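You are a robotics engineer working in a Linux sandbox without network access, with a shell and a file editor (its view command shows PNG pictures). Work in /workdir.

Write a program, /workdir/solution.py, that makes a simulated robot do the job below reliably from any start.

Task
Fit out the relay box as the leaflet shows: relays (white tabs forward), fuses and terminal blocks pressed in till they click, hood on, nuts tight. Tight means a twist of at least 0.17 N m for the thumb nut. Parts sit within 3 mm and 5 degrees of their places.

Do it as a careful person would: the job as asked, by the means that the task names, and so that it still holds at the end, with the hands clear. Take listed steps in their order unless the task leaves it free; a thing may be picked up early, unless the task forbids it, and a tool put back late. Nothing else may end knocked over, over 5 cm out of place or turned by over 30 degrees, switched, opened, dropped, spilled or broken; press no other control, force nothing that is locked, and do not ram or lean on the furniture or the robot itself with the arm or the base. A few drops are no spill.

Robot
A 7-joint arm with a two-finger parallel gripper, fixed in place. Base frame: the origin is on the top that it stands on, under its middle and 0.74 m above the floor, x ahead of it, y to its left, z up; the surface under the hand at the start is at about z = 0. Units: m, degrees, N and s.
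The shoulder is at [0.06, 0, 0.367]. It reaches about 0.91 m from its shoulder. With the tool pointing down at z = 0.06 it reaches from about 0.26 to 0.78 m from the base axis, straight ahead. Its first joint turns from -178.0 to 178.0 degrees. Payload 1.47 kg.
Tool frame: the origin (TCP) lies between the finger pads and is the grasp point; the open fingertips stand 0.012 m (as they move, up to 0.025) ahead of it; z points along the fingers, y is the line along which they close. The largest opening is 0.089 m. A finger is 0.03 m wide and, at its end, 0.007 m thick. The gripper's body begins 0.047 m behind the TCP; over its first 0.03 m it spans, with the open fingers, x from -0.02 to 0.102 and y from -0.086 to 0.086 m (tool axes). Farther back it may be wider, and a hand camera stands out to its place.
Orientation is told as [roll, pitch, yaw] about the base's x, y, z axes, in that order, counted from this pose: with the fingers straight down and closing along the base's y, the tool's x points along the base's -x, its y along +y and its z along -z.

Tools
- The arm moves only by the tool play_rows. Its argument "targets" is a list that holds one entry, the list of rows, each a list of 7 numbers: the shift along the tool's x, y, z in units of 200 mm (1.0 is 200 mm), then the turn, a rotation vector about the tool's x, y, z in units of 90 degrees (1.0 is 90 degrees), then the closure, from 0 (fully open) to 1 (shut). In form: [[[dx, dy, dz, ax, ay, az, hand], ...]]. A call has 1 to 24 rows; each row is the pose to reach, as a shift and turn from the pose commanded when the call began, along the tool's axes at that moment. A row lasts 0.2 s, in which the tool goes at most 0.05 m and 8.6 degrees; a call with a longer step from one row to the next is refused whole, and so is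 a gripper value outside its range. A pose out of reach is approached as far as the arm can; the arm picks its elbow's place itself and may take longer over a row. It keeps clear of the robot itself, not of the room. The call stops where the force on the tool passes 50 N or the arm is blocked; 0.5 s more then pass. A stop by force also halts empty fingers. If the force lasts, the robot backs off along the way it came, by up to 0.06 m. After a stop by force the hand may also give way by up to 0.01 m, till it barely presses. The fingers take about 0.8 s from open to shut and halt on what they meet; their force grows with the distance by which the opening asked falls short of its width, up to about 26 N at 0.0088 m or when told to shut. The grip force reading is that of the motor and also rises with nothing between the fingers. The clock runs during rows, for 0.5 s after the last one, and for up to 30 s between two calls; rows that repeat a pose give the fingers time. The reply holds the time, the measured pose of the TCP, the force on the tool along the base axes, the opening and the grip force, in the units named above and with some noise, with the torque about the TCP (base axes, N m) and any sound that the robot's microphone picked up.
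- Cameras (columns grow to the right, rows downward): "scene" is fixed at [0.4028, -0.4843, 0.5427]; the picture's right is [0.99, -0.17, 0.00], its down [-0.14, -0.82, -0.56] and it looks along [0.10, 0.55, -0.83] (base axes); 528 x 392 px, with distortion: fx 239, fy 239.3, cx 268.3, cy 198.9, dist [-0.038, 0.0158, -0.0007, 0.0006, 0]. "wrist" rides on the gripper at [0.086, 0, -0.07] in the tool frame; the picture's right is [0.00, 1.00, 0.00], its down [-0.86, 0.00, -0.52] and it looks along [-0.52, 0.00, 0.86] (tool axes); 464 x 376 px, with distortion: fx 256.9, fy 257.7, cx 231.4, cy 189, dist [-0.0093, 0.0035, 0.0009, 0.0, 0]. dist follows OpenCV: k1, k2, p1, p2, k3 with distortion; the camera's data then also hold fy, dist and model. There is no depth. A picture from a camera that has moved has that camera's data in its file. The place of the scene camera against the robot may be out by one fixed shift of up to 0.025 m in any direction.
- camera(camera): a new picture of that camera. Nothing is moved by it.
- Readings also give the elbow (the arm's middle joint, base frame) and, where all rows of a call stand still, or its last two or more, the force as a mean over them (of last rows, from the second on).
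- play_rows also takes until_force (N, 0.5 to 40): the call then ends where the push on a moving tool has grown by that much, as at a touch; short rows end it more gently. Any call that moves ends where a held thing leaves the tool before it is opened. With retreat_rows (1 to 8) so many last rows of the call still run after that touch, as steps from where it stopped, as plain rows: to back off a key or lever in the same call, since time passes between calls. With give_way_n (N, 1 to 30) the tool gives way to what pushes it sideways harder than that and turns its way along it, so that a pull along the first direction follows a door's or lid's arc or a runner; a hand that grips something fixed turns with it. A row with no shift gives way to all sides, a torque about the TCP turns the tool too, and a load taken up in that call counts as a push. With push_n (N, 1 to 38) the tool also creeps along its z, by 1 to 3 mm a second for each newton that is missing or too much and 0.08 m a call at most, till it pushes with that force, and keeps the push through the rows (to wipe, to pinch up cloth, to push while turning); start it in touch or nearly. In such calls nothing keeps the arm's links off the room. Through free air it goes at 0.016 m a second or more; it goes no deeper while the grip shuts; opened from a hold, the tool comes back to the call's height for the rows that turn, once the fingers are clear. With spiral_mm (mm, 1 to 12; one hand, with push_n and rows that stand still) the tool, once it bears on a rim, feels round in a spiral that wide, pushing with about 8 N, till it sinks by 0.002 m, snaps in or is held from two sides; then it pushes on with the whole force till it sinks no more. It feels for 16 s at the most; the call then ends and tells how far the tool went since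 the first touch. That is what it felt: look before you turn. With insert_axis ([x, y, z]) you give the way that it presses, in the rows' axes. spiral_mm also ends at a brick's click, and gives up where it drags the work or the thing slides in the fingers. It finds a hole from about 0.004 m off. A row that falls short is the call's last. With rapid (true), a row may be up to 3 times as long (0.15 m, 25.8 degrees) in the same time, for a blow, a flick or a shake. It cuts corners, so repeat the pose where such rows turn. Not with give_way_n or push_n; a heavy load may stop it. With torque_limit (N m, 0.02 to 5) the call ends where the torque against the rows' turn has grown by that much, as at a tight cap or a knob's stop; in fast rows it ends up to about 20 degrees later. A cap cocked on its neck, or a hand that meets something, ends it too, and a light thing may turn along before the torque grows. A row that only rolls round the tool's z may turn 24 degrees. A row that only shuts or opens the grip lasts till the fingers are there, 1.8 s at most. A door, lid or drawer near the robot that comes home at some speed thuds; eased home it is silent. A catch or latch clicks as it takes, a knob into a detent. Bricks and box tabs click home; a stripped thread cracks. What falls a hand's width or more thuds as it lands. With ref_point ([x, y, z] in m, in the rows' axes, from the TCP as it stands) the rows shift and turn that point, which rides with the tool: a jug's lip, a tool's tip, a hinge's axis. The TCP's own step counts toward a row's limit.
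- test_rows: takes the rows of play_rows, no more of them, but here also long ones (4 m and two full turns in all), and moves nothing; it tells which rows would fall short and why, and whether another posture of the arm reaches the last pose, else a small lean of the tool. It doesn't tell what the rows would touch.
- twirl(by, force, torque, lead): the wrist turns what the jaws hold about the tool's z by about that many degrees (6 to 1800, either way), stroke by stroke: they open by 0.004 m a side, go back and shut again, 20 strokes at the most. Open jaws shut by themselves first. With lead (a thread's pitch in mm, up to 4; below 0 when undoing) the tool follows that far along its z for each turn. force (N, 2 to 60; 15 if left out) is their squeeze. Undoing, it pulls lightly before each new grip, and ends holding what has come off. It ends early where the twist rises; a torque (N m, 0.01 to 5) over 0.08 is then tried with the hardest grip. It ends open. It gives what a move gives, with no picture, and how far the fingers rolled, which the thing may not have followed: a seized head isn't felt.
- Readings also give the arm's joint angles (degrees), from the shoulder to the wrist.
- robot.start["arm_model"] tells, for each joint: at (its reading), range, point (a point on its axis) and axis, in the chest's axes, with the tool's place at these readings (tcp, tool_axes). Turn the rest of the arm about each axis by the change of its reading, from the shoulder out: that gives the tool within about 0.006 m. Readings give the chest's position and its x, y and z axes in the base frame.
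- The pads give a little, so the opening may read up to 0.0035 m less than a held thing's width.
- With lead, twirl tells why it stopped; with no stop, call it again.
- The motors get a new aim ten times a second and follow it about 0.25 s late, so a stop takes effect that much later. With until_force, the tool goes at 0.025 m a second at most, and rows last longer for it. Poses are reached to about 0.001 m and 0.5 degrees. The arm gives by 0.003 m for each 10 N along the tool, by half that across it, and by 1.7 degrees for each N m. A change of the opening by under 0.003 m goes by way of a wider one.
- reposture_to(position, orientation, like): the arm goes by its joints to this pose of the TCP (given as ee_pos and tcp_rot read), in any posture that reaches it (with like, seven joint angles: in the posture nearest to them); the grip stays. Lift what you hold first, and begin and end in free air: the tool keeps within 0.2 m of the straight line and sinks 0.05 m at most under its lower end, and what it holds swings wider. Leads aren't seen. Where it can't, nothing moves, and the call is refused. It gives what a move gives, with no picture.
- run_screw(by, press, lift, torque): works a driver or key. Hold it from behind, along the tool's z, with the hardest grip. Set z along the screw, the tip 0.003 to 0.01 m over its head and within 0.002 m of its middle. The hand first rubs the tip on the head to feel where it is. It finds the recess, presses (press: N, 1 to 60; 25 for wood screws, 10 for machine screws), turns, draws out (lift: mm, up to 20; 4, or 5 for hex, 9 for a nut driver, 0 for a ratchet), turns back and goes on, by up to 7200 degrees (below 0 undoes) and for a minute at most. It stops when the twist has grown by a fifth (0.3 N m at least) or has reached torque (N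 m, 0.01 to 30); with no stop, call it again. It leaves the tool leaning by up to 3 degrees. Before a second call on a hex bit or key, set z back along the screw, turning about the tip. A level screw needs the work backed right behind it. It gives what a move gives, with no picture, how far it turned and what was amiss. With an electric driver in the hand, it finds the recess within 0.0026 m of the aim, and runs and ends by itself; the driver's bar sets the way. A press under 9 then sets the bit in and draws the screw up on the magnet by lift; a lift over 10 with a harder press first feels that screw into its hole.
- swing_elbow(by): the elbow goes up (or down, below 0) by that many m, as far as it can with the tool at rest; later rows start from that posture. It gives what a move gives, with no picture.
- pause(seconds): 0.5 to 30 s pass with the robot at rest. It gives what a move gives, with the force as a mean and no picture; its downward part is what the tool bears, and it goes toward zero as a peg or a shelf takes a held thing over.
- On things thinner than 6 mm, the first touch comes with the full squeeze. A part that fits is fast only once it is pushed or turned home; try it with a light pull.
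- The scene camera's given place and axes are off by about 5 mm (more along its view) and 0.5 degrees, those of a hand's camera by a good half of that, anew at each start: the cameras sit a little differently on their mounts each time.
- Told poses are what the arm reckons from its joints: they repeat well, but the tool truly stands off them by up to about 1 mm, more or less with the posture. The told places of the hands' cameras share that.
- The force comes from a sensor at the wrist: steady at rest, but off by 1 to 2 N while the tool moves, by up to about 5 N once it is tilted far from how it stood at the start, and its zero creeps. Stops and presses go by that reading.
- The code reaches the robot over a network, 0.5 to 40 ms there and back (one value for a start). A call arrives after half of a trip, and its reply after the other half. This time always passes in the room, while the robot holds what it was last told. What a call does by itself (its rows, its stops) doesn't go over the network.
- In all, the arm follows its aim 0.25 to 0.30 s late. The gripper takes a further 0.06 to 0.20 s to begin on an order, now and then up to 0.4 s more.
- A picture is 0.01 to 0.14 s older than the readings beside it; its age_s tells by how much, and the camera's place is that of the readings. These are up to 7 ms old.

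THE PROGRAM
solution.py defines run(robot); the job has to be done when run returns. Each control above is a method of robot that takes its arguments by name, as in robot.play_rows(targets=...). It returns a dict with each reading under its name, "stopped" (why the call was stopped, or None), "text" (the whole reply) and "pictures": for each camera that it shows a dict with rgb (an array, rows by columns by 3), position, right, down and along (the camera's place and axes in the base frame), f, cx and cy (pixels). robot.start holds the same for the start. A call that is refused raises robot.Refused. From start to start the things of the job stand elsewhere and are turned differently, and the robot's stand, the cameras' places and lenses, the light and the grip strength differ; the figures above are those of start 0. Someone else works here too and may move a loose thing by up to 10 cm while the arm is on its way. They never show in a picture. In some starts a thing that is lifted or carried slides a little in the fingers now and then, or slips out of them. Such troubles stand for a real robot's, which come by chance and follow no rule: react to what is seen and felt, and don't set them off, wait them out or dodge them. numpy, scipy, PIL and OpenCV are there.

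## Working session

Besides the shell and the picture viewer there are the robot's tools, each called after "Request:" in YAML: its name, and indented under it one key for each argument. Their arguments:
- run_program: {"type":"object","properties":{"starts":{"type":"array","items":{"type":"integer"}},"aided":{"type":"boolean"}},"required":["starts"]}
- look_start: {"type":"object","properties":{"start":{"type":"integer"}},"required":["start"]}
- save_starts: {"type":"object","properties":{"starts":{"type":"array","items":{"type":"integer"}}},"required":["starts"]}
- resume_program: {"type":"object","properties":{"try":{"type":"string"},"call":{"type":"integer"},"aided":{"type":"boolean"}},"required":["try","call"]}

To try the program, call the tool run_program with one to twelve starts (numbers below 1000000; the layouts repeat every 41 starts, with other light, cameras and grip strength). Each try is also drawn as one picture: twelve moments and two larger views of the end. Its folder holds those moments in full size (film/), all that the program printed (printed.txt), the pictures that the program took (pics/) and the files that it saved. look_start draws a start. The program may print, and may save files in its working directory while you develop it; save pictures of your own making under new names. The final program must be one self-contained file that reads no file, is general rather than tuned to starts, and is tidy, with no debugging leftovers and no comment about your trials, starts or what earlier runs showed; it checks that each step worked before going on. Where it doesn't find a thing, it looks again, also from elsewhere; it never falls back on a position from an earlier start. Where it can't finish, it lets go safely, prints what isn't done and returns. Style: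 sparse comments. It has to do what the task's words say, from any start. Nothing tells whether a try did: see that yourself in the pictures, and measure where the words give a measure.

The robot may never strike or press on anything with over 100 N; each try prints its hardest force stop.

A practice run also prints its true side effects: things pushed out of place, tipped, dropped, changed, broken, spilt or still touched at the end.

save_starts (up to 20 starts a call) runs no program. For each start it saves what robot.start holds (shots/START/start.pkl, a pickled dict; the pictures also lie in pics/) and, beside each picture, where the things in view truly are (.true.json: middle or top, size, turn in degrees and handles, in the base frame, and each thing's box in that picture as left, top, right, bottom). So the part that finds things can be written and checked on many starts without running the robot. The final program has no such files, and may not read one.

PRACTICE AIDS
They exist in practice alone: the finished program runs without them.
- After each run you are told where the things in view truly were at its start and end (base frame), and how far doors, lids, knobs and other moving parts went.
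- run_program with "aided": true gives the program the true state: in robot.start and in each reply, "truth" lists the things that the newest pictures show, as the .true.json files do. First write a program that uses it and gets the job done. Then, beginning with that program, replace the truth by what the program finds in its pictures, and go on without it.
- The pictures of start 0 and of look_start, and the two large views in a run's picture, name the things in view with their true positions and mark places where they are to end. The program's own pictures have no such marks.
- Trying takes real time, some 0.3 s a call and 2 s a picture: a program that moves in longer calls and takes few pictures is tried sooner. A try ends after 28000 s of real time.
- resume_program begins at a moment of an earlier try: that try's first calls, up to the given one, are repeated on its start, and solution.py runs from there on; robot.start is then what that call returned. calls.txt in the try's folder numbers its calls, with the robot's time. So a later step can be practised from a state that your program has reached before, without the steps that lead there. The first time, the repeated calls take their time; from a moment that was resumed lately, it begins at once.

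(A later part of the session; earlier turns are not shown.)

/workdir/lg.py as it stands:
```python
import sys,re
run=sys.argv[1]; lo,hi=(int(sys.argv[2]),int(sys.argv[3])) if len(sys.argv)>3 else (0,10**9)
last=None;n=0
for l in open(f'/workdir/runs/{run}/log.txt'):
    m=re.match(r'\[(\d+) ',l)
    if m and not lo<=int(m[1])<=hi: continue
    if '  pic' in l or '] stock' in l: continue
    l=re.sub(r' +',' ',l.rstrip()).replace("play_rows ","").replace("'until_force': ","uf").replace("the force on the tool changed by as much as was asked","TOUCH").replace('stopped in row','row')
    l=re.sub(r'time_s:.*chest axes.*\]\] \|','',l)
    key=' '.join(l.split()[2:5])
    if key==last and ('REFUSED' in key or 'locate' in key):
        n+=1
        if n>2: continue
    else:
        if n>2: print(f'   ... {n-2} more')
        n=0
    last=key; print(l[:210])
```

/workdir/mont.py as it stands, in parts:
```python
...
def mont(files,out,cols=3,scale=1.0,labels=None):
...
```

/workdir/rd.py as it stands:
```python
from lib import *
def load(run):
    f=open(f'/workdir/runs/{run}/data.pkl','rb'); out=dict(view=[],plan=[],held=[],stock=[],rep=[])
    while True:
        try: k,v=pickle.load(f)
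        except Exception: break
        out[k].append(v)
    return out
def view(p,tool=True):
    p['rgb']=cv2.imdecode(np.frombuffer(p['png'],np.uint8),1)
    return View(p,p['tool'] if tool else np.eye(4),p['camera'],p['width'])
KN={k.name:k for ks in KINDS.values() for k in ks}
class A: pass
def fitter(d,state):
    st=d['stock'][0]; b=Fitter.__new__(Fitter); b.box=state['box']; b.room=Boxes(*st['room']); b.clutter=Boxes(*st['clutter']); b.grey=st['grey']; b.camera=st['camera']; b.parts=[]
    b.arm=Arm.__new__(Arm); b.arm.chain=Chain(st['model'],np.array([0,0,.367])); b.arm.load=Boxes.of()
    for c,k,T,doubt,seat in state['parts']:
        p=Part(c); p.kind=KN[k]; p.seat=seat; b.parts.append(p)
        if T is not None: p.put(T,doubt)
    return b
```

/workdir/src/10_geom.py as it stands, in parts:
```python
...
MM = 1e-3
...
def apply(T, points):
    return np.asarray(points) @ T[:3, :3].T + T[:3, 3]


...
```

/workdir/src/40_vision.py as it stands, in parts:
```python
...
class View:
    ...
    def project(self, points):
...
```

Request:
run_program:
  starts: [97,53,54,55,57,69,72,73,74,75,78,79]

```text
start 97: the program ran to its end; ended at 1139 s after 480 calls; force stops 0; side effects: none; picture: runs/018_start97/film.png
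truly, at the start (base frame, m): clear hood middle [0.092, 0.293, 0.044], turned -52.0 degrees; blue relay middle [0.27, 0.049, 0.026], turned 158.0 degrees; orange relay middle [0.572, -0.224, 0.026], turned -92.0 degrees; orange relay middle [0.467, -0.142, 0.027], turned -136.0 degrees; blue relay middle [0.568, -0.067, 0.026], turned 87.0 degrees; red fuse middle [0.317, -0.067, 0.013], turned -67.0 degrees; yellow fuse middle [0.708, -0.001, 0.009], turned -172.0 degrees; purple fuse middle [0.544, -0.166, 0.013], turned 150.0 degrees; white fuse middle [0.4, -0.194, 0.008], turned 12.0 degrees; six-way terminal block middle [0.476, -0.281, 0.007], turned -169.0 degrees; three-way terminal block middle [0.628, -0.127, 0.021], turned 97.0 degrees; five-way terminal block middle [0.728, -0.136, 0.021], turned -108.0 degrees; four-way terminal block middle [0.309, -0.015, 0.021], turned -169.0 degrees; thumb nut middle [0.191, 0.356, 0.015], turned 19.0 degrees; thumb nut middle [0.209, 0.025, 0.015], turned 118.0 degrees; relay box base middle [0.396, 0.085, 0.047], turned -45.0 degrees
truly, at the end (base frame, m): clear hood middle [0.408, 0.097, 0.063], turned 135.0 degrees; blue relay middle [0.388, 0.153, 0.047], turned -45.0 degrees; orange relay middle [0.438, 0.103, 0.047], turned -45.0 degrees; orange relay middle [0.413, 0.128, 0.047], turned -45.0 degrees; blue relay middle [0.464, 0.077, 0.047], turned -45.0 degrees; red fuse middle [0.355, 0.121, 0.044], turned -45.0 degrees; yellow fuse middle [0.381, 0.096, 0.044], turned -45.0 degrees; purple fuse middle [0.406, 0.07, 0.044], turned 135.0 degrees; white fuse middle [0.431, 0.044, 0.044], turned 135.0 degrees; six-way terminal block middle [0.305, 0.101, 0.042], turned 135.0 degrees; three-way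 terminal block middle [0.342, 0.063, 0.042], turned 135.0 degrees; five-way terminal block middle [0.379, 0.027, 0.042], turned 135.0 degrees; four-way terminal block middle [0.415, -0.009, 0.042], turned 135.0 degrees; thumb nut middle [0.346, 0.159, 0.082], turned -49.0 degrees; thumb nut middle [0.469, 0.035, 0.082], turned 104.0 degrees; relay box base middle [0.396, 0.085, 0.047], turned -45.0 degrees
[480] The relay box is fitted out.

start 53: the program ran to its end; ended at 1224 s after 579 calls; force stops 0; side effects: none; picture: runs/018_start53/film.png
truly, at the start (base frame, m): clear hood middle [0.311, 0.205, 0.044], turned -45.0 degrees; blue relay middle [0.699, -0.051, 0.026], turned -32.0 degrees; orange relay middle [0.545, -0.117, 0.026], turned -30.0 degrees; orange relay middle [0.484, -0.255, 0.026], turned -115.0 degrees; blue relay middle [0.545, -0.233, 0.026], turned -36.0 degrees; red fuse middle [0.339, -0.096, 0.013], turned -106.0 degrees; yellow fuse middle [0.681, -0.288, 0.013], turned 125.0 degrees; purple fuse middle [0.781, -0.224, 0.013], turned -126.0 degrees; white fuse middle [0.338, -0.045, 0.013], turned 11.0 degrees; six-way terminal block middle [0.581, -0.171, 0.021], turned -55.0 degrees; three-way terminal block middle [0.431, -0.11, 0.021], turned 73.0 degrees; five-way terminal block middle [0.792, -0.059, 0.014], turned 72.0 degrees; four-way terminal block middle [0.511, -0.217, 0.021], turned 147.0 degrees; thumb nut middle [0.409, -0.14, 0.015], turned -122.0 degrees; thumb nut middle [0.246, -0.031, 0.009], turned 58.0 degrees
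truly, at the end (base frame, m): clear hood middle [0.478, 0.025, 0.063], turned -45.0 degrees; blue relay middle [0.535, 0.006, 0.047], turned -45.0 degrees; orange relay middle [0.484, 0.057, 0.047], turned -45.0 degrees; orange relay middle [0.51, 0.031, 0.047], turned -45.0 degrees; blue relay middle [0.459, 0.082, 0.047], turned -45.0 degrees; red fuse middle [0.426, 0.05, 0.044], turned -45.0 degrees; yellow fuse middle [0.452, 0.024, 0.044], turned -45.0 degrees; purple fuse middle [0.477, -0.001, 0.044], turned -45.0 degrees; white fuse middle [0.503, -0.027, 0.044], turned -45.0 degrees; six-way terminal block middle [0.376, 0.029, 0.042], turned -45.0 degrees; three-way terminal block middle [0.413, -0.008, 0.042], turned 135.0 degrees; five-way terminal block middle [0.45, -0.044, 0.042], turned -45.0 degrees; four-way terminal block middle [0.486, -0.08, 0.042], turned 135.0 degrees; thumb nut middle [0.417, 0.087, 0.082], turned -95.0 degrees; thumb nut middle [0.54, -0.036, 0.082], turned -11.0 degrees; relay box base middle [0.467, 0.014, 0.047], turned -45.0 degrees
[165] yellow fuse: the grasp missed
[579] The relay box is fitted out.

start 54: the program ran to its end; ended at 1062 s after 469 calls; force stops 0; side effects: none; picture: runs/018_start54/film.png
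truly, at the start (base frame, m): clear hood middle [0.625, -0.365, 0.044], turned -180.0 degrees; blue relay middle [0.31, -0.085, 0.018], turned 169.0 degrees; orange relay middle [0.371, -0.102, 0.018], turned -30.0 degrees; orange relay middle [-0.002, -0.3, 0.026], turned -63.0 degrees; blue relay middle [0.161, -0.449, 0.026], turned -118.0 degrees; red fuse middle [0.042, -0.143, 0.008], turned -108.0 degrees; yellow fuse middle [0.311, -0.446, 0.013], turned -40.0 degrees; purple fuse middle [0.162, -0.185, 0.013], turned -20.0 degrees; white fuse middle [-0.005, -0.353, 0.013], turned -78.0 degrees; six-way terminal block middle [0.025, -0.452, 0.021], turned -13.0 degrees; three-way terminal block middle [0.093, -0.446, 0.021], turned 115.0 degrees; five-way terminal block middle [0.208, -0.441, 0.021], turned -125.0 degrees; four-way terminal block middle [0.406, -0.189, 0.021], turned 165.0 degrees; thumb nut middle [0.49, -0.209, 0.015], turned -48.0 degrees; thumb nut middle [0.558, -0.279, 0.015], turned -106.0 degrees; label feeder middle [-0.12, -0.251, 0.038], turned 180.0 degrees
truly, at the end (base frame, m): clear hood middle [0.379, -0.356, 0.063], turned 180.0 degrees; blue relay middle [0.434, -0.383, 0.047], turned -180.0 degrees; orange relay middle [0.362, -0.383, 0.047], turned 180.0 degrees; orange relay middle [0.398, -0.383, 0.047], turned -180.0 degrees; blue relay middle [0.326, -0.383, 0.047], turned -180.0 degrees; red fuse middle [0.434, -0.337, 0.044], turned 180.0 degrees; yellow fuse middle [0.398, -0.337, 0.044], turned 0.0 degrees; purple fuse middle [0.362, -0.337, 0.044], turned 180.0 degrees; white fuse middle [0.326, -0.337, 0.044], turned 180.0 degrees; six-way terminal block middle [0.455, -0.287, 0.042], turned 0.0 degrees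; three-way terminal block middle [0.402, -0.287, 0.042], turned 180.0 degrees; five-way terminal block middle [0.351, -0.287, 0.042], turned 0.0 degrees; four-way terminal block middle [0.3, -0.287, 0.042], turned 180.0 degrees; thumb nut middle [0.293, -0.357, 0.082], turned -96.0 degrees; thumb nut middle [0.467, -0.357, 0.082], turned -158.0 degrees; relay box base middle [0.38, -0.34, 0.047], turned 180.0 degrees
truly, parts that move: brown mailer left inner wall turns from 90 (shut) to 0 (open) degrees: 0 at the start, 0 to 0 on the way, 0 at the end; brown mailer left lid wing turns from 90 (shut) to 0 (open) degrees: 0 at the start, 0 to 0 on the way, 0 at the end
[219] purple fuse: it is no longer where it was
[469] The relay box is fitted out.

start 55: the program ran to its end; ended at 769 s after 427 calls; force stops 0; side effects: none; picture: runs/018_start55/film.png
truly, at the start (base frame, m): clear hood middle [0.402, 0.672, 0.044], turned 89.0 degrees; blue relay middle [0.223, -0.029, 0.018], turned -91.0 degrees; orange relay middle [0.451, 0.424, 0.026], turned -152.0 degrees; orange relay middle [0.474, 0.019, 0.026], turned -113.0 degrees; blue relay middle [0.492, 0.106, 0.018], turned 22.0 degrees; red fuse middle [0.394, 0.039, 0.013], turned -149.0 degrees; yellow fuse middle [0.152, 0.513, 0.01], turned 5.0 degrees; purple fuse middle [0.183, 0.115, 0.013], turned 95.0 degrees; white fuse middle [0.193, 0.395, 0.013], turned -118.0 degrees; six-way terminal block middle [0.095, 0.284, 0.013], turned -45.0 degrees; three-way terminal block middle [0.21, 0.283, 0.021], turned -15.0 degrees; five-way terminal block middle [0.233, 0.099, 0.021], turned -91.0 degrees; four-way terminal block middle [0.459, 0.151, 0.021], turned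 94.0 degrees; thumb nut middle [0.213, 0.595, 0.015], turned 61.0 degrees; thumb nut middle [0.091, 0.358, 0.007], turned -107.0 degrees; relay box base middle [0.34, 0.38, 0.047], turned -90.0 degrees
truly, at the end (base frame, m): clear hood middle [0.402, 0.672, 0.044], turned 89.0 degrees; blue relay middle [0.383, 0.435, 0.047], turned -90.0 degrees; orange relay middle [0.383, 0.399, 0.047], turned -90.0 degrees; orange relay middle [0.383, 0.363, 0.047], turned -90.0 degrees; blue relay middle [0.383, 0.327, 0.047], turned -90.0 degrees; red fuse middle [0.338, 0.435, 0.044], turned -90.0 degrees; yellow fuse middle [0.338, 0.399, 0.044], turned -90.0 degrees; purple fuse middle [0.337, 0.363, 0.044], turned -90.0 degrees; white fuse middle [0.193, 0.395, 0.013], turned -118.0 degrees; six-way terminal block middle [0.095, 0.284, 0.013], turned -45.0 degrees; five-way terminal block middle [0.233, 0.099, 0.021], turned -91.0 degrees; four-way terminal block middle [0.459, 0.151, 0.021], turned 94.0 degrees; thumb nut middle [0.213, 0.595, 0.015], turned 61.0 degrees; thumb nut middle [0.091, 0.358, 0.007], turned -107.0 degrees; relay box base middle [0.34, 0.38, 0.047], turned -90.0 degrees; relay kit board middle [0.32, 0.38, 0.009], turned -90.0 degrees
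[64] blue relay: no clear way
[335] white fuse: it is no longer where it was
[346] white fuse: it is no longer where it was
[364] white fuse: the grasp missed
[382] white fuse: the grasp missed
[392] white fuse: it is no longer where it was
[402] white fuse: it is no longer where it was
[415] white fuse: it is no longer where it was
[426] white fuse: it is no longer where it was
[427] Not fitted: hood, 4-way block, 6-way block, 3-way block, 5-way block, black nut, black nut, white fuse

start 57: the program ran to its end; ended at 1172 s after 538 calls; force stops 0; side effects: none; picture: runs/018_start57/film.png
truly, at the start (base frame, m): clear hood middle [0.346, 0.17, 0.044], turned -45.0 degrees; blue relay middle [0.313, -0.157, 0.018], turned 36.0 degrees; orange relay middle [0.554, -0.171, 0.026], turned 157.0 degrees; orange relay middle [0.709, -0.402, 0.015], turned -104.0 degrees; blue relay middle [0.759, -0.304, 0.026], turned 145.0 degrees; red fuse middle [0.707, -0.105, 0.013], turned -123.0 degrees; yellow fuse middle [0.369, -0.094, 0.013], turned -23.0 degrees; purple fuse middle [0.464, -0.321, 0.005], turned -176.0 degrees; white fuse middle [0.65, -0.146, 0.013], turned -7.0 degrees; six-way terminal block middle [0.486, -0.224, 0.021], turned -136.0 degrees; three-way terminal block middle [0.539, -0.297, 0.021], turned -24.0 degrees; five-way terminal block middle [0.756, -0.148, 0.021], turned -97.0 degrees; four-way terminal block middle [0.442, -0.17, 0.021], turned 58.0 degrees; thumb nut middle [0.263, 0.068, 0.015], turned -58.0 degrees; thumb nut middle [0.283, -0.01, 0.015], turned -160.0 degrees; relay box leaflet middle [0.677, 0.154, 0.133], turned -45.0 degrees
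truly, at the end (base frame, m): clear hood middle [0.515, -0.009, 0.063], turned -45.0 degrees; blue relay middle [0.571, -0.029, 0.047], turned -45.0 degrees; orange relay middle [0.545, -0.004, 0.047], turned -45.0 degrees; orange relay middle [0.52, 0.022, 0.047], turned -45.0 degrees; blue relay middle [0.494, 0.047, 0.047], turned -45.0 degrees; red fuse middle [0.462, 0.015, 0.044], turned 135.0 degrees; yellow fuse middle [0.487, -0.011, 0.044], turned -45.0 degrees; purple fuse middle [0.513, -0.036, 0.044], turned -45.0 degrees; white fuse middle [0.538, -0.061, 0.044], turned -45.0 degrees; six-way terminal block middle [0.412, -0.006, 0.042], turned 135.0 degrees; three-way terminal block middle [0.449, -0.043, 0.042], turned -45.0 degrees; five-way terminal block middle [0.485, -0.079, 0.042], turned -45.0 degrees; four-way terminal block middle [0.521, -0.115, 0.042], turned -45.0 degrees; thumb nut middle [0.576, -0.071, 0.082], turned -21.0 degrees; thumb nut middle [0.453, 0.052, 0.082], turned 130.0 degrees; relay box base middle [0.502, -0.021, 0.047], turned -45.0 degrees
[538] The relay box is fitted out.

start 69: the program ran to its end; ended at 1152 s after 531 calls; force stops 0; side effects: none; picture: runs/018_start69/film.png
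truly, at the start (base frame, m): clear hood middle [0.381, -0.001, 0.044], turned 108.0 degrees; blue relay middle [0.123, -0.571, 0.018], turned -151.0 degrees; orange relay middle [0.523, -0.593, 0.014], turned -62.0 degrees; orange relay middle [0.173, -0.349, 0.026], turned -120.0 degrees; blue relay middle [0.446, -0.471, 0.026], turned -65.0 degrees; red fuse middle [0.185, -0.586, 0.013], turned -125.0 degrees; yellow fuse middle [0.195, -0.653, 0.013], turned 179.0 degrees; purple fuse middle [0.089, -0.398, 0.005], turned -39.0 degrees; white fuse middle [0.462, -0.513, 0.013], turned 170.0 degrees; six-way terminal block middle [0.256, -0.638, 0.021], turned 78.0 degrees; three-way terminal block middle [0.444, -0.201, 0.021], turned -90.0 degrees; five-way terminal block middle [0.33, -0.407, 0.021], turned -29.0 degrees; four-way terminal block middle [0.235, -0.278, 0.021], turned 10.0 degrees; thumb nut middle [0.231, -0.172, 0.015], turned 79.0 degrees; thumb nut middle [0.146, -0.28, 0.013], turned -84.0 degrees; relay box base middle [0.34, -0.27, 0.047], turned -90.0 degrees
truly, at the end (base frame, m): clear hood middle [0.357, -0.271, 0.063], turned 90.0 degrees; blue relay middle [0.383, -0.217, 0.047], turned -90.0 degrees; orange relay middle [0.383, -0.253, 0.047], turned -90.0 degrees; orange relay middle [0.383, -0.289, 0.047], turned -90.0 degrees; blue relay middle [0.383, -0.325, 0.047], turned -90.0 degrees; red fuse middle [0.337, -0.216, 0.044], turned 90.0 degrees; yellow fuse middle [0.337, -0.252, 0.044], turned -90.0 degrees; purple fuse middle [0.337, -0.288, 0.044], turned -90.0 degrees; white fuse middle [0.337, -0.324, 0.044], turned -90.0 degrees; six-way terminal block middle [0.287, -0.195, 0.042], turned 90.0 degrees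; three-way terminal block middle [0.287, -0.248, 0.042], turned -90.0 degrees; five-way terminal block middle [0.287, -0.299, 0.042], turned -90.0 degrees; four-way terminal block middle [0.287, -0.35, 0.042], turned -90.0 degrees; thumb nut middle [0.357, -0.183, 0.082], turned 24.0 degrees; thumb nut middle [0.357, -0.357, 0.082], turned 80.0 degrees; relay box base middle [0.34, -0.27, 0.047], turned -90.0 degrees
[163] red fuse: it slipped out of the fingers
[531] The relay box is fitted out.

start 72: the program ran to its end; ended at 1264 s after 579 calls; force stops 0; side effects: none; picture: runs/018_start72/film.png
truly, at the start (base frame, m): clear hood middle [0.311, 0.205, 0.044], turned -45.0 degrees; blue relay middle [0.537, -0.103, 0.026], turned 128.0 degrees; orange relay middle [0.653, -0.025, 0.026], turned -56.0 degrees; orange relay middle [0.81, -0.268, 0.014], turned 0.0 degrees; blue relay middle [0.726, -0.115, 0.026], turned -78.0 degrees; red fuse middle [0.369, -0.135, 0.013], turned -43.0 degrees; yellow fuse middle [0.358, -0.099, 0.013], turned -12.0 degrees; purple fuse middle [0.546, -0.151, 0.013], turned 32.0 degrees; white fuse middle [0.573, -0.215, 0.013], turned -37.0 degrees; six-way terminal block middle [0.579, -0.315, 0.021], turned -10.0 degrees; three-way terminal block middle [0.395, -0.074, 0.021], turned -66.0 degrees; five-way terminal block middle [0.584, -0.403, 0.013], turned 143.0 degrees; four-way terminal block middle [0.624, 0.017, 0.021], turned 66.0 degrees; thumb nut middle [0.309, -0.043, 0.015], turned 90.0 degrees; thumb nut middle [0.231, -0.016, 0.011], turned -37.0 degrees; relay box base middle [0.467, 0.014, 0.047], turned -45.0 degrees
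truly, at the end (base frame, m): clear hood middle [0.479, 0.025, 0.063], turned -45.0 degrees; blue relay middle [0.535, 0.006, 0.047], turned -45.0 degrees; orange relay middle [0.484, 0.056, 0.047], turned -45.0 degrees; orange relay middle [0.51, 0.031, 0.047], turned -45.0 degrees; blue relay middle [0.459, 0.082, 0.047], turned -45.0 degrees; red fuse middle [0.427, 0.05, 0.044], turned -45.0 degrees; yellow fuse middle [0.452, 0.024, 0.044], turned -45.0 degrees; purple fuse middle [0.477, -0.001, 0.044], turned -45.0 degrees; white fuse middle [0.503, -0.027, 0.044], turned -45.0 degrees; six-way terminal block middle [0.376, 0.029, 0.042], turned -45.0 degrees; three-way terminal block middle [0.414, -0.009, 0.042], turned -45.0 degrees; five-way terminal block middle [0.45, -0.045, 0.042], turned 135.0 degrees; four-way terminal block middle [0.486, -0.081, 0.042], turned 135.0 degrees; thumb nut middle [0.417, 0.087, 0.082], turned 128.0 degrees; thumb nut middle [0.54, -0.036, 0.082], turned 71.0 degrees; relay box base middle [0.467, 0.013, 0.047], turned -45.0 degrees
[351] white fuse: the held thing left the tool; the commanded pose is now the measured one
[579] The relay box is fitted out.

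start 73: the program ran to its end; ended at 1144 s after 548 calls; force stops 0; side effects: none; picture: runs/018_start73/film.png
truly, at the start (base frame, m): clear hood middle [0.342, 0.229, 0.044], turned -56.0 degrees; blue relay middle [0.822, -0.304, 0.014], turned 74.0 degrees; orange relay middle [0.755, -0.109, 0.026], turned 5.0 degrees; orange relay middle [0.464, -0.267, 0.008], turned 94.0 degrees; blue relay middle [0.673, -0.314, 0.026], turned -145.0 degrees; red fuse middle [0.625, -0.089, 0.013], turned -47.0 degrees; yellow fuse middle [0.738, -0.331, 0.013], turned -12.0 degrees; purple fuse middle [0.623, -0.429, 0.005], turned -171.0 degrees; white fuse middle [0.584, -0.139, 0.013], turned 135.0 degrees; six-way terminal block middle [0.702, -0.06, 0.021], turned 4.0 degrees; three-way terminal block middle [0.371, -0.161, 0.013], turned -110.0 degrees; five-way terminal block middle [0.56, 0.061, 0.021], turned 138.0 degrees; four-way terminal block middle [0.645, 0.014, 0.021], turned 170.0 degrees; thumb nut middle [0.415, -0.095, 0.015], turned 150.0 degrees; thumb nut middle [0.343, 0.081, 0.015], turned 125.0 degrees; relay box leaflet middle [0.677, 0.154, 0.133], turned -45.0 degrees
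truly, at the end (base frame, m): clear hood middle [0.514, -0.01, 0.063], turned 135.0 degrees; blue relay middle [0.571, -0.03, 0.047], turned -45.0 degrees; orange relay middle [0.52, 0.021, 0.047], turned -45.0 degrees; orange relay middle [0.545, -0.004, 0.047], turned -45.0 degrees; blue relay middle [0.494, 0.047, 0.047], turned -45.0 degrees; red fuse middle [0.462, 0.014, 0.044], turned -45.0 degrees; yellow fuse middle [0.487, -0.011, 0.044], turned -45.0 degrees; purple fuse middle [0.513, -0.036, 0.044], turned -45.0 degrees; white fuse middle [0.538, -0.062, 0.044], turned -45.0 degrees; six-way terminal block middle [0.411, -0.006, 0.042], turned -45.0 degrees; three-way terminal block middle [0.449, -0.044, 0.042], turned -45.0 degrees; five-way terminal block middle [0.485, -0.08, 0.042], turned 135.0 degrees; four-way terminal block middle [0.521, -0.116, 0.042], turned 135.0 degrees; thumb nut middle [0.452, 0.052, 0.082], turned 132.0 degrees; thumb nut middle [0.575, -0.071, 0.082], turned 52.0 degrees; relay box base middle [0.502, -0.022, 0.047], turned -45.0 degrees
[548] The relay box is fitted out.

start 74: the program ran to its end; ended at 1225 s after 661 calls; force stops 0; side effects: none; picture: runs/018_start74/film.png
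truly, at the start (base frame, m): clear hood middle [0.316, 0.138, 0.044], turned -139.0 degrees; blue relay middle [0.61, 0.032, 0.026], turned 23.0 degrees; orange relay middle [0.711, -0.257, 0.026], turned 50.0 degrees; orange relay middle [0.541, -0.235, 0.026], turned -114.0 degrees; blue relay middle [0.794, -0.209, 0.026], turned -133.0 degrees; red fuse middle [0.416, -0.085, 0.013], turned -35.0 degrees; yellow fuse middle [0.499, -0.197, 0.016], turned 45.0 degrees; purple fuse middle [0.625, -0.41, 0.009], turned 73.0 degrees; white fuse middle [0.382, -0.047, 0.013], turned -70.0 degrees; six-way terminal block middle [0.771, -0.1, 0.021], turned 80.0 degrees; three-way terminal block middle [0.498, 0.124, 0.021], turned -78.0 degrees; five-way terminal block middle [0.709, -0.114, 0.021], turned -156.0 degrees; four-way terminal block middle [0.654, -0.238, 0.021], turned -118.0 degrees; thumb nut middle [0.563, 0.071, 0.015], turned 0.0 degrees; thumb nut middle [0.405, -0.134, 0.015], turned 133.0 degrees; relay box base middle [0.467, 0.014, 0.047], turned -45.0 degrees
truly, at the end (base frame, m): blue relay middle [0.536, 0.006, 0.047], turned -45.0 degrees; orange relay middle [0.485, 0.057, 0.047], turned -45.0 degrees; orange relay middle [0.51, 0.032, 0.047], turned -45.0 degrees; purple fuse middle [0.478, 0.0, 0.044], turned 135.0 degrees; white fuse middle [0.503, -0.026, 0.044], turned -45.0 degrees; six-way terminal block middle [0.381, -0.379, 0.013], turned -75.0 degrees; four-way terminal block middle [0.486, -0.08, 0.042], turned 135.0 degrees; thumb nut middle [0.563, 0.071, 0.015], turned 0.0 degrees; thumb nut middle [0.405, -0.133, 0.015], turned 134.0 degrees; address label middle [0.731, -0.429, 0.075], turned -45.0 degrees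; label feeder middle [0.757, -0.402, 0.038], turned -45.0 degrees; relay kit board middle [0.453, 0.0, 0.009], turned -45.0 degrees; relay box base middle [0.467, 0.014, 0.047], turned -45.0 degrees
[425] 5-way block: it would not click in
[468] 5-way block: it would not click in
[512] 4-way block: it would not click in
[536] 5-way block: the grasp missed
[591] 5-way block: the fingers met something
[627] 5-way block: it would not go on
[648] 5-way block: the fingers met something
[660] 5-way block: the fingers met something
[661] Not fitted: hood, 5-way block, black nut, black nut

start 75: the program ran to its end; ended at 1481 s after 736 calls; force stops 0; side effects: none; picture: runs/018_start75/film.png
truly, at the start (base frame, m): clear hood middle [0.138, 0.339, 0.044], turned -87.0 degrees; blue relay middle [0.51, 0.361, 0.016], turned -34.0 degrees; orange relay middle [0.636, 0.473, 0.026], turned 58.0 degrees; orange relay middle [0.7, 0.368, 0.026], turned 14.0 degrees; blue relay middle [0.614, 0.185, 0.026], turned 39.0 degrees; red fuse middle [0.541, 0.182, 0.013], turned -47.0 degrees; yellow fuse middle [0.481, 0.167, 0.013], turned -173.0 degrees; purple fuse middle [0.556, 0.458, 0.013], turned -166.0 degrees; white fuse middle [0.339, 0.097, 0.005], turned -25.0 degrees; six-way terminal block middle [0.639, 0.117, 0.013], turned 27.0 degrees; three-way terminal block middle [0.694, 0.286, 0.021], turned 69.0 degrees; five-way terminal block middle [0.668, 0.43, 0.021], turned -7.0 degrees; four-way terminal block middle [0.431, 0.142, 0.007], turned 177.0 degrees; thumb nut middle [0.321, 0.22, 0.015], turned 82.0 degrees; thumb nut middle [0.195, 0.148, 0.008], turned -153.0 degrees; relay box leaflet middle [0.32, 0.588, 0.133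], turned 0.0 degrees
truly, at the end (base frame, m): clear hood middle [0.321, 0.357, 0.063], turned -180.0 degrees; blue relay middle [0.375, 0.382, 0.047], turned 0.0 degrees; orange relay middle [0.339, 0.382, 0.047], turned 0.0 degrees; orange relay middle [0.303, 0.382, 0.047], turned 0.0 degrees; blue relay middle [0.267, 0.382, 0.047], turned 0.0 degrees; red fuse middle [0.267, 0.337, 0.044], turned 0.0 degrees; yellow fuse middle [0.303, 0.337, 0.044], turned -180.0 degrees; purple fuse middle [0.339, 0.337, 0.044], turned 0.0 degrees; white fuse middle [0.375, 0.337, 0.044], turned 0.0 degrees; six-way terminal block middle [0.246, 0.286, 0.042], turned 0.0 degrees; three-way terminal block middle [0.299, 0.286, 0.042], turned 0.0 degrees; five-way terminal block middle [0.35, 0.286, 0.042], turned 0.0 degrees; four-way terminal block middle [0.401, 0.286, 0.042], turned 0.0 degrees; thumb nut middle [0.234, 0.356, 0.082], turned 120.0 degrees; thumb nut middle [0.408, 0.356, 0.082], turned 166.0 degrees; relay box base middle [0.321, 0.339, 0.047], turned 0.0 degrees
[34] blue relay: stopped in row 13: the held thing left the tool; the commanded pose is now the measured one
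[72] blue relay: the held thing left the tool; the commanded pose is now the measured one
[642] black nut: it could not be made out
[670] black nut: it could not be made out
[712] black nut: it could not be made out
[736] The relay box is fitted out.

start 78: the program ran to its end; ended at 1379 s after 668 calls; force stops 0; side effects: none; picture: runs/018_start78/film.png
truly, at the start (base frame, m): clear hood middle [0.7, 0.184, 0.044], turned -135.0 degrees; blue relay middle [0.38, 0.231, 0.018], turned -97.0 degrees; orange relay middle [0.382, -0.119, 0.016], turned -125.0 degrees; orange relay middle [0.325, -0.17, 0.026], turned 101.0 degrees; blue relay middle [0.176, -0.014, 0.018], turned -51.0 degrees; red fuse middle [0.214, -0.065, 0.013], turned 114.0 degrees; yellow fuse middle [0.381, -0.286, 0.013], turned 66.0 degrees; purple fuse middle [0.424, -0.162, 0.018], turned -17.0 degrees; white fuse middle [0.214, -0.158, 0.013], turned 117.0 degrees; six-way terminal block middle [0.342, 0.043, 0.021], turned 3.0 degrees; three-way terminal block middle [0.212, -0.256, 0.013], turned 34.0 degrees; five-way terminal block middle [0.419, 0.083, 0.021], turned 31.0 degrees; four-way terminal block middle [0.327, 0.1, 0.021], turned -92.0 degrees; thumb nut middle [0.661, 0.022, 0.015], turned -169.0 degrees; thumb nut middle [0.726, 0.085, 0.015], turned 78.0 degrees; relay box leaflet middle [0.684, -0.147, 0.133], turned -135.0 degrees
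truly, at the end (base frame, m): clear hood middle [0.521, 0.016, 0.063], turned -135.0 degrees; blue relay middle [0.578, 0.036, 0.047], turned -135.0 degrees; orange relay middle [0.552, 0.01, 0.047], turned -135.0 degrees; orange relay middle [0.527, -0.015, 0.047], turned -135.0 degrees; blue relay middle [0.501, -0.041, 0.047], turned -135.0 degrees; red fuse middle [0.545, 0.068, 0.044], turned 45.0 degrees; yellow fuse middle [0.52, 0.043, 0.044], turned 45.0 degrees; purple fuse middle [0.494, 0.017, 0.044], turned 45.0 degrees; white fuse middle [0.469, -0.008, 0.044], turned 45.0 degrees; six-way terminal block middle [0.524, 0.118, 0.042], turned 45.0 degrees; three-way terminal block middle [0.487, 0.081, 0.042], turned -135.0 degrees; five-way terminal block middle [0.451, 0.045, 0.042], turned 45.0 degrees; four-way terminal block middle [0.415, 0.009, 0.042], turned -135.0 degrees; thumb nut middle [0.582, 0.077, 0.082], turned 58.0 degrees; thumb nut middle [0.459, -0.046, 0.082], turned 30.0 degrees; relay box base middle [0.509, 0.028, 0.047], turned -135.0 degrees
[54] blue relay: it slipped out of the fingers
[116] orange relay: the held thing left the tool; the commanded pose is now the measured one
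[231] red fuse: stopped in row 8: the held thing left the tool; the commanded pose is now the measured one
[385] purple fuse: no clear way
[424] purple fuse: no clear way
[668] The relay box is fitted out.

start 79: the program ran to its end; ended at 1249 s after 592 calls; force stops 0; side effects: none; picture: runs/018_start79/film.png
truly, at the start (base frame, m): clear hood middle [0.24, 0.276, 0.044], turned -45.0 degrees; blue relay middle [0.446, -0.187, 0.026], turned 6.0 degrees; orange relay middle [0.716, -0.063, 0.026], turned 108.0 degrees; orange relay middle [0.553, 0.045, 0.026], turned -50.0 degrees; blue relay middle [0.303, -0.046, 0.026], turned 58.0 degrees; red fuse middle [0.449, -0.286, 0.005], turned 106.0 degrees; yellow fuse middle [0.524, 0.129, 0.013], turned 32.0 degrees; purple fuse middle [0.588, -0.193, 0.013], turned -161.0 degrees; white fuse middle [0.242, -0.075, 0.005], turned -48.0 degrees; six-way terminal block middle [0.744, -0.012, 0.007], turned -31.0 degrees; three-way terminal block middle [0.246, 0.027, 0.021], turned -26.0 degrees; five-way terminal block middle [0.387, -0.124, 0.021], turned -168.0 degrees; four-way terminal block middle [0.735, -0.139, 0.021], turned 136.0 degrees; thumb nut middle [0.169, -0.008, 0.007], turned -105.0 degrees; relay box base middle [0.396, 0.085, 0.047], turned -45.0 degrees; relay kit board middle [0.382, 0.071, 0.009], turned -45.0 degrees
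truly, at the end (base frame, m): clear hood middle [0.406, 0.097, 0.063], turned 136.0 degrees; blue relay middle [0.464, 0.077, 0.047], turned -45.0 degrees; orange relay middle [0.438, 0.102, 0.047], turned -45.0 degrees; orange relay middle [0.413, 0.128, 0.047], turned -45.0 degrees; blue relay middle [0.388, 0.153, 0.047], turned -45.0 degrees; red fuse middle [0.355, 0.121, 0.044], turned 135.0 degrees; yellow fuse middle [0.381, 0.096, 0.044], turned -45.0 degrees; purple fuse middle [0.406, 0.07, 0.044], turned -45.0 degrees; white fuse middle [0.431, 0.045, 0.044], turned -45.0 degrees; six-way terminal block middle [0.305, 0.1, 0.042], turned -45.0 degrees; three-way terminal block middle [0.342, 0.063, 0.042], turned 135.0 degrees; five-way terminal block middle [0.378, 0.027, 0.042], turned 135.0 degrees; four-way terminal block middle [0.414, -0.009, 0.042], turned 135.0 degrees; thumb nut middle [0.346, 0.158, 0.082], turned 64.0 degrees; thumb nut middle [0.469, 0.035, 0.082], turned -115.0 degrees; relay box base middle [0.395, 0.085, 0.047], turned -45.0 degrees
[53] blue relay: it slipped out of the fingers
[55] blue relay: the held thing left the tool; the commanded pose is now the measured one
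[183] yellow fuse: the held thing left the tool; the commanded pose is now the measured one
[204] yellow fuse: it slipped out of the fingers
[206] yellow fuse: stopped in row 1: the held thing left the tool; the commanded pose is now the measured one
[272] purple fuse: stopped in row 1: the held thing left the tool; the commanded pose is now the measured one
[592] The relay box is fitted out.
```

```bash
cd /workdir; cp solution.py keep_018.py; grep -E "stock (white|.-way)" runs/018_start55/log.txt runs/018_start74/log.txt | cut -d: -f2 | cut -c1-100;  python lg.py 018_start55 322 385 | cut -c1-140; python lg.py 018_start74 340 470 | grep -v -E "uf[34]|in hand \[0. 0. 0. 0" | cut -c1-170
```

```text
[18 24s] stock 4-way block [229.2 118.8  24.7] lean 0
[18 24s] stock 6-way block [  96.1 -245.2   16.6] lean 0
[18 24s] stock 3-way block [  97.1 -130.1   24.5] lean 0
[18 24s] stock 5-way block [ 281.8 -107.    24.7] lean 0
[18 24s] stock white fuse [ -10.3 -148.4   14.2] lean 90
[19 22s] stock 3-way block [-56.3 100.2  24.4] lean 0
[19 22s] stock 5-way block [262.1  81.5  24.6] lean 0
[19 22s] stock 6-way block [296.  135.   24.8] lean 0
[19 22s] stock 4-way block [310.  -45.8  25. ] lean 5
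[19 22s] stock white fuse [ -12.8 -105.1   13.5] lean 87
[324 580s] locate white fuse q0.50 [ 1.2 -62.9 31.7] lean 87 2 from 1
[326 585s] locate white fuse q0.48 [ 4.8 -34.7 33.5] lean 90 3 from 29
[326 585s] locate white fuse q0.29 [ -10.9 -147.6 13.9] lean 90 1 from 14
   ... 5 more
[330 604s] PLAN white fuse stand c11 w28+8 tilt 55/35 [ 94.6 -29.5 33. ] -> [215. -20. 28.]
[335 614s] shown white fuse 1.0 s0.03 [-0.8 0.1 0. 0. -0. 0.1]
[335 614s] PRINT white fuse: it is no longer where it was
[342 623s] locate white fuse q0.54 [ 94.4 -25. 33.9] lean 90 2 from 5
[342 623s] PLAN white fuse stand c11 w28+8 tilt 50/40 [ 94.4 -25. 33.9] -> [265. -20. 28.]
[346 631s] shown white fuse 1.0 s0.02 [ 0. 0. -0. 0. 0. 0.]
[346 631s] PRINT white fuse: it is no longer where it was
[353 640s] locate white fuse q0.51 [ 88. -17.8 36.3] lean 63 2 from 10
[355 644s] locate white fuse q0.53 [ 94.2 -25.9 34.2] lean 90 3 from 1
[355 644s] PLAN white fuse stand c11 w28+8 tilt 50/40 [ 94.2 -25.9 34.2] -> [265. -20. 28.]
[359 654s] shown white fuse 1.0 s0.02 [-0. 0. 0. 0. -0. 0.]
[361 657s] {uf4} [111.3 -25.7 56.7] F [-0.7 1.4 -1.4] w36.3
[364 661s] PRINT white fuse: the grasp missed
[371 670s] locate white fuse q0.54 [ 94.5 -30.2 33.6] lean 90 2 from 4
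[371 670s] PLAN white fuse stand c12 w28+8 tilt 45/45 [ 94.5 -30.2 33.6] -> [165. -20. 28.]
[377 679s] shown white fuse 0.93 s0.20 [ 0.2 -0. -0. -0. 0. -0. ]
[379 683s] {uf4} [109.6 -29.9 57.4] F [-0.4 1.2 -1. ] w35.9
[382 687s] PRINT white fuse: the grasp missed
[341 567s] locate green 3 q0.67 [-56.7 100.3 25.1] lean 0 2 from 1
[341 567s] PLAN 3-way block seat c5 w13+8 tilt 0/0 [-56.7 100.3 25.1] -> [-22. -53. 45.5]
[344 574s] shown 3-way block 0.83 s0.60 [ 0.1 -0.5 0. -0. 0. 0.1]
[348 581s] {uf7} [-56.4 99.9 84.5] F [0.7 0.1 0.6] w13.2
[348 581s] took w13.2 [-0.2 0. 0. -0.1 0.1 0. ]
[354 591s] {'push_n': 25, 'spiral_mm': 4} [-21.9 -53.1 64.9] F [-0.2 0.2 2.7] w12.8 row 3: it sank and bears again, or is held from two sides; the c snap [-0.0001, -0.000
[362 601s] locate green 6 q0.67 [261.8 81.8 24.1] lean 0 2 from 1
[362 601s] PLAN 6-way block seat c5 w13+8 tilt 0/0 [261.8 81.8 24.1] -> [-75. -53. 45.5]
[365 610s] shown 6-way block 0.86 s0.47 [-0.3 0.4 -0. -0. -0. 0. ]
[369 616s] {uf7} [261.5 81.7 83.5] F [0.8 0. 0.5] w13.2
[369 616s] took w13.2 [ 0. 0. 0.2 -0.2 0. -0.1]
[376 634s] {'push_n': 25, 'spiral_mm': 4} [-75. -54.7 64.4] F [0.2 0. 3.4] w12.8 row 3: it sank and bears again, or is held from two sides; the c [-0.0015, -0.0012, -0.00
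[377 635s] pause {'seconds': 0.8} [-75. -54.6 64.4] F [0.3 0.2 2.7] w12.8
[378 635s] in hand [ 0.1 0. -3. 0. 0. 0. ] w12.8
[380 637s] in hand [-0.1 0. 4.5 0. 0. 0. ] w12.8
[383 658s] {'push_n': 30, 'spiral_mm': 4} [-77. -54. 64.4] F [0.4 0.6 8.1] w12.8 [-0.0019, 0.0008, -0.0002]
[384 658s] in hand [ 0. 0. -2.5 0. 0. 0. ] w12.8
[384 658s] proud 0.5 off [-1.7 -0.5 0.5 1.5 -1. 0.8]
[390 670s] {'push_n': 36} [-72.6 -51.3 77.9] F [-8.5 -2. 36.8] w0.0
[396 678s] locate green 5 q0.70 [297. 133.2 24.2] lean 0 2 from 2
[396 678s] PLAN 5-way block seat c9 w13+8 tilt 0/0 [297. 133.2 24.2] -> [ 29. -53. 45.5]
[399 683s] shown 5-way block 0.71 s0.69 [ 0.1 -0.2 -0. 0. 0. -0.5]
[403 690s] {uf7} [296.9 133. 82.3] F [0.8 0.1 1. ] w13.2
[403 690s] took w13.2 [0.1 0. 0.3 0. 0. 0. ]
[410 715s] {'push_n': 25, 'spiral_mm': 4} [ 29.1 -52.4 71.7] F [ 1. -3.2 9.6] w12.8 [0.0001, 0.0, 0.0]
[416 737s] {'push_n': 30, 'spiral_mm': 4} [ 28. -55.3 71.6] F [ 1.3 -3.8 10.1] w12.8 [-0.0029, -0.0008, 0.0002]
[417 737s] proud 7.5 off [-0.8 -2.2 7.5 0.2 -0.2 -1. ]
[422 759s] {'push_n': 30, 'spiral_mm': 4} [ 26.1 -52.5 71.3] F [-1.8 -2.2 10.8] w12.8 [-0.0029, 0.0025, 0.0001]
[423 759s] proud 7.2 off [-2.8 0.5 7.2 0. 0. -1.8]
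[425 761s] PRINT 5-way block: it would not click in
[426 763s] pause {'seconds': 1} [ 24.5 -52.3 92.4] F [1. 0.1 0.8] w12.8
[436 780s] locate green 4 q0.72 [ 154.1 -256.1 15.9] lean 0 2 from 2
[440 786s] locate green 5 q0.68 [ 156.1 -257.7 16.3] lean 0 2 from 3
[440 786s] PLAN 5-way block seat c5 w13+8 tilt 0/0 [ 156.1 -257.7 16.3] -> [ 29. -53. 45.5]
[443 790s] shown 5-way block 0.75 s0.64 [ 0.3 -0.1 -0. -0. 0. -0.7]
[447 797s] {uf7} [ 156.2 -257.4 74.5] F [1.3 0.1 1. ] w13.2
[447 797s] took w13.2 [0.4 0. 0. 0.1 0.1 0.3]
[453 822s] {'push_n': 25, 'spiral_mm': 4} [ 26.1 -52.4 71.9] F [2.5 2.1 9.6] w12.8 [-0.002, 0.003, 0.0]
[459 844s] {'push_n': 30, 'spiral_mm': 4} [ 26.5 -51.8 71.8] F [2.5 0.8 8.4] w12.8 [-0.0017, 0.0025, 0.0001]
[460 844s] proud 8.0 off [-2.9 1.4 8. 0.3 -0.2 -0.4]
[465 866s] {'push_n': 30, 'spiral_mm': 4} [ 27.4 -52.2 72. ] F [ 2.3 -0.5 8.2] w12.8 [-0.0015, 0.0023, 0.0001]
[466 866s] proud 8.2 off [-1.8 1. 8.2 0.4 -0.4 -0.4]
[468 867s] PRINT 5-way block: it would not click in
[469 869s] pause {'seconds': 1} [ 26. -53.6 93.4] F [ 1.4 -0.2 0.8] w12.8
```

```bash
cd /workdir; export OMP_NUM_THREADS=1 OPENBLAS_NUM_THREADS=1; grep -E "white" runs/018_start55/log.txt | cut -c1-120 | head -24; cat > t_crop.py <<'E'
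from rd import *
# t_crop.py RUN x,y,z half lo hi : crops about a point (box mm) of the views between two calls
d=load(sys.argv[1]); c=np.array(list(map(float,sys.argv[2].split(',')))); h=int(sys.argv[3]); lo,hi=map(int,sys.argv[4:6]); st=d['stock'][0]; ims=[];L=[]
for p in d['view']:
    if not lo<=p['call']<=hi: continue
    p['camera']=st['camera']; v=view(p); u=v.project(apply(st['box'],c*MM))
    if not (0<u[0]<464 and 0<u[1]<350): continue
    s=125/h; A=np.array([[s,0,-(u[0]-h)*s],[0,s,-(u[1]-h)*s]],float)
    ims.append(cv2.warpAffine(np.clip(v.image,0,255).astype(np.uint8)[:,:,::-1].copy(),A,(250,250),flags=cv2.INTER_CUBIC)); L.append(p['call'])
mont(ims[:15],'v/'+(sys.argv[6] if len(sys.argv)>6 else 'm')+'.png',5,1,L[:15])
E
python t_crop.py 018_start55 -10,-148,14 45 0 330; python t_crop.py 018_start74 262,81,24 40 355 366 n
```

```text
[18 24s] stock white fuse [ -10.3 -148.4   14.2] lean 90
[318 550s]   locate white fuse q0.31 [ -11.2 -149.1   13.4] lean 87 2 from 1
[320 556s]   locate white fuse q0.38 [ -11.  -149.    13.5] lean 87 3 from 1
[320 556s]   locate white fuse q0.42 [ -11.  -149.    13.6] lean 87 2 from 10
[320 556s]   locate white fuse q-0.08 [-414.9  -61.8   18.1] lean 72 1 from 19
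[320 556s]   locate white fuse q-0.10 [-392.7  -76.    23.8] lean 72 1 from 32
[320 556s]   locate white fuse q-0.40 [-309.2  -97.5   36.3] lean 74 1 from 11
[320 556s]   locate white fuse q0.40 [ 62.5 -63.   32.2] lean 87 2 from 26
[320 556s]   locate white fuse q0.29 [-93.3 -70.1  32.2] lean 87 3 from 10
[320 556s]   locate white fuse q0.45 [ 62.4 -63.   32.1] lean 87 3 from 11
[320 556s]   locate white fuse q0.45 [  0.5 -63.1  31.8] lean 87 3 from 7
[324 580s]   locate white fuse q0.50 [  1.2 -62.9  31.7] lean 87 2 from 1
[326 585s]   locate white fuse q0.48 [  4.8 -34.7  33.5] lean 90 3 from 29
[326 585s]   locate white fuse q0.29 [ -10.9 -147.6   13.9] lean 90 1 from 14
[326 585s]   locate white fuse q0.36 [ -11.  -148.9   14.2] lean 87 2 from 16
[326 585s]   locate white fuse q-0.07 [-409.5  -61.1   10.5] lean 71 1 from 14
[326 585s]   locate white fuse q-0.03 [-381.7  -56.8   17.4] lean 63 1 from 17
[326 585s]   locate white fuse q0.54 [ 86.8 -22.4  33.3] lean 87 3 from 6
[330 604s]   locate white fuse q0.53 [ 94.6 -29.5  33. ] lean 90 2 from 11
[330 604s] PLAN white fuse stand c11 w28+8 tilt 55/35 [ 94.6 -29.5  33. ] -> [215. -20.  28.]
[335 614s]   shown white fuse 1.0 s0.03 [-0.8  0.1  0.   0.  -0.   0.1]
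[335 614s] PRINT white fuse: it is no longer where it was
[342 623s]   locate white fuse q0.54 [ 94.4 -25.   33.9] lean 90 2 from 5
[342 623s] PLAN white fuse stand c11 w28+8 tilt 50/40 [ 94.4 -25.   33.9] -> [265. -20.  28.]
```

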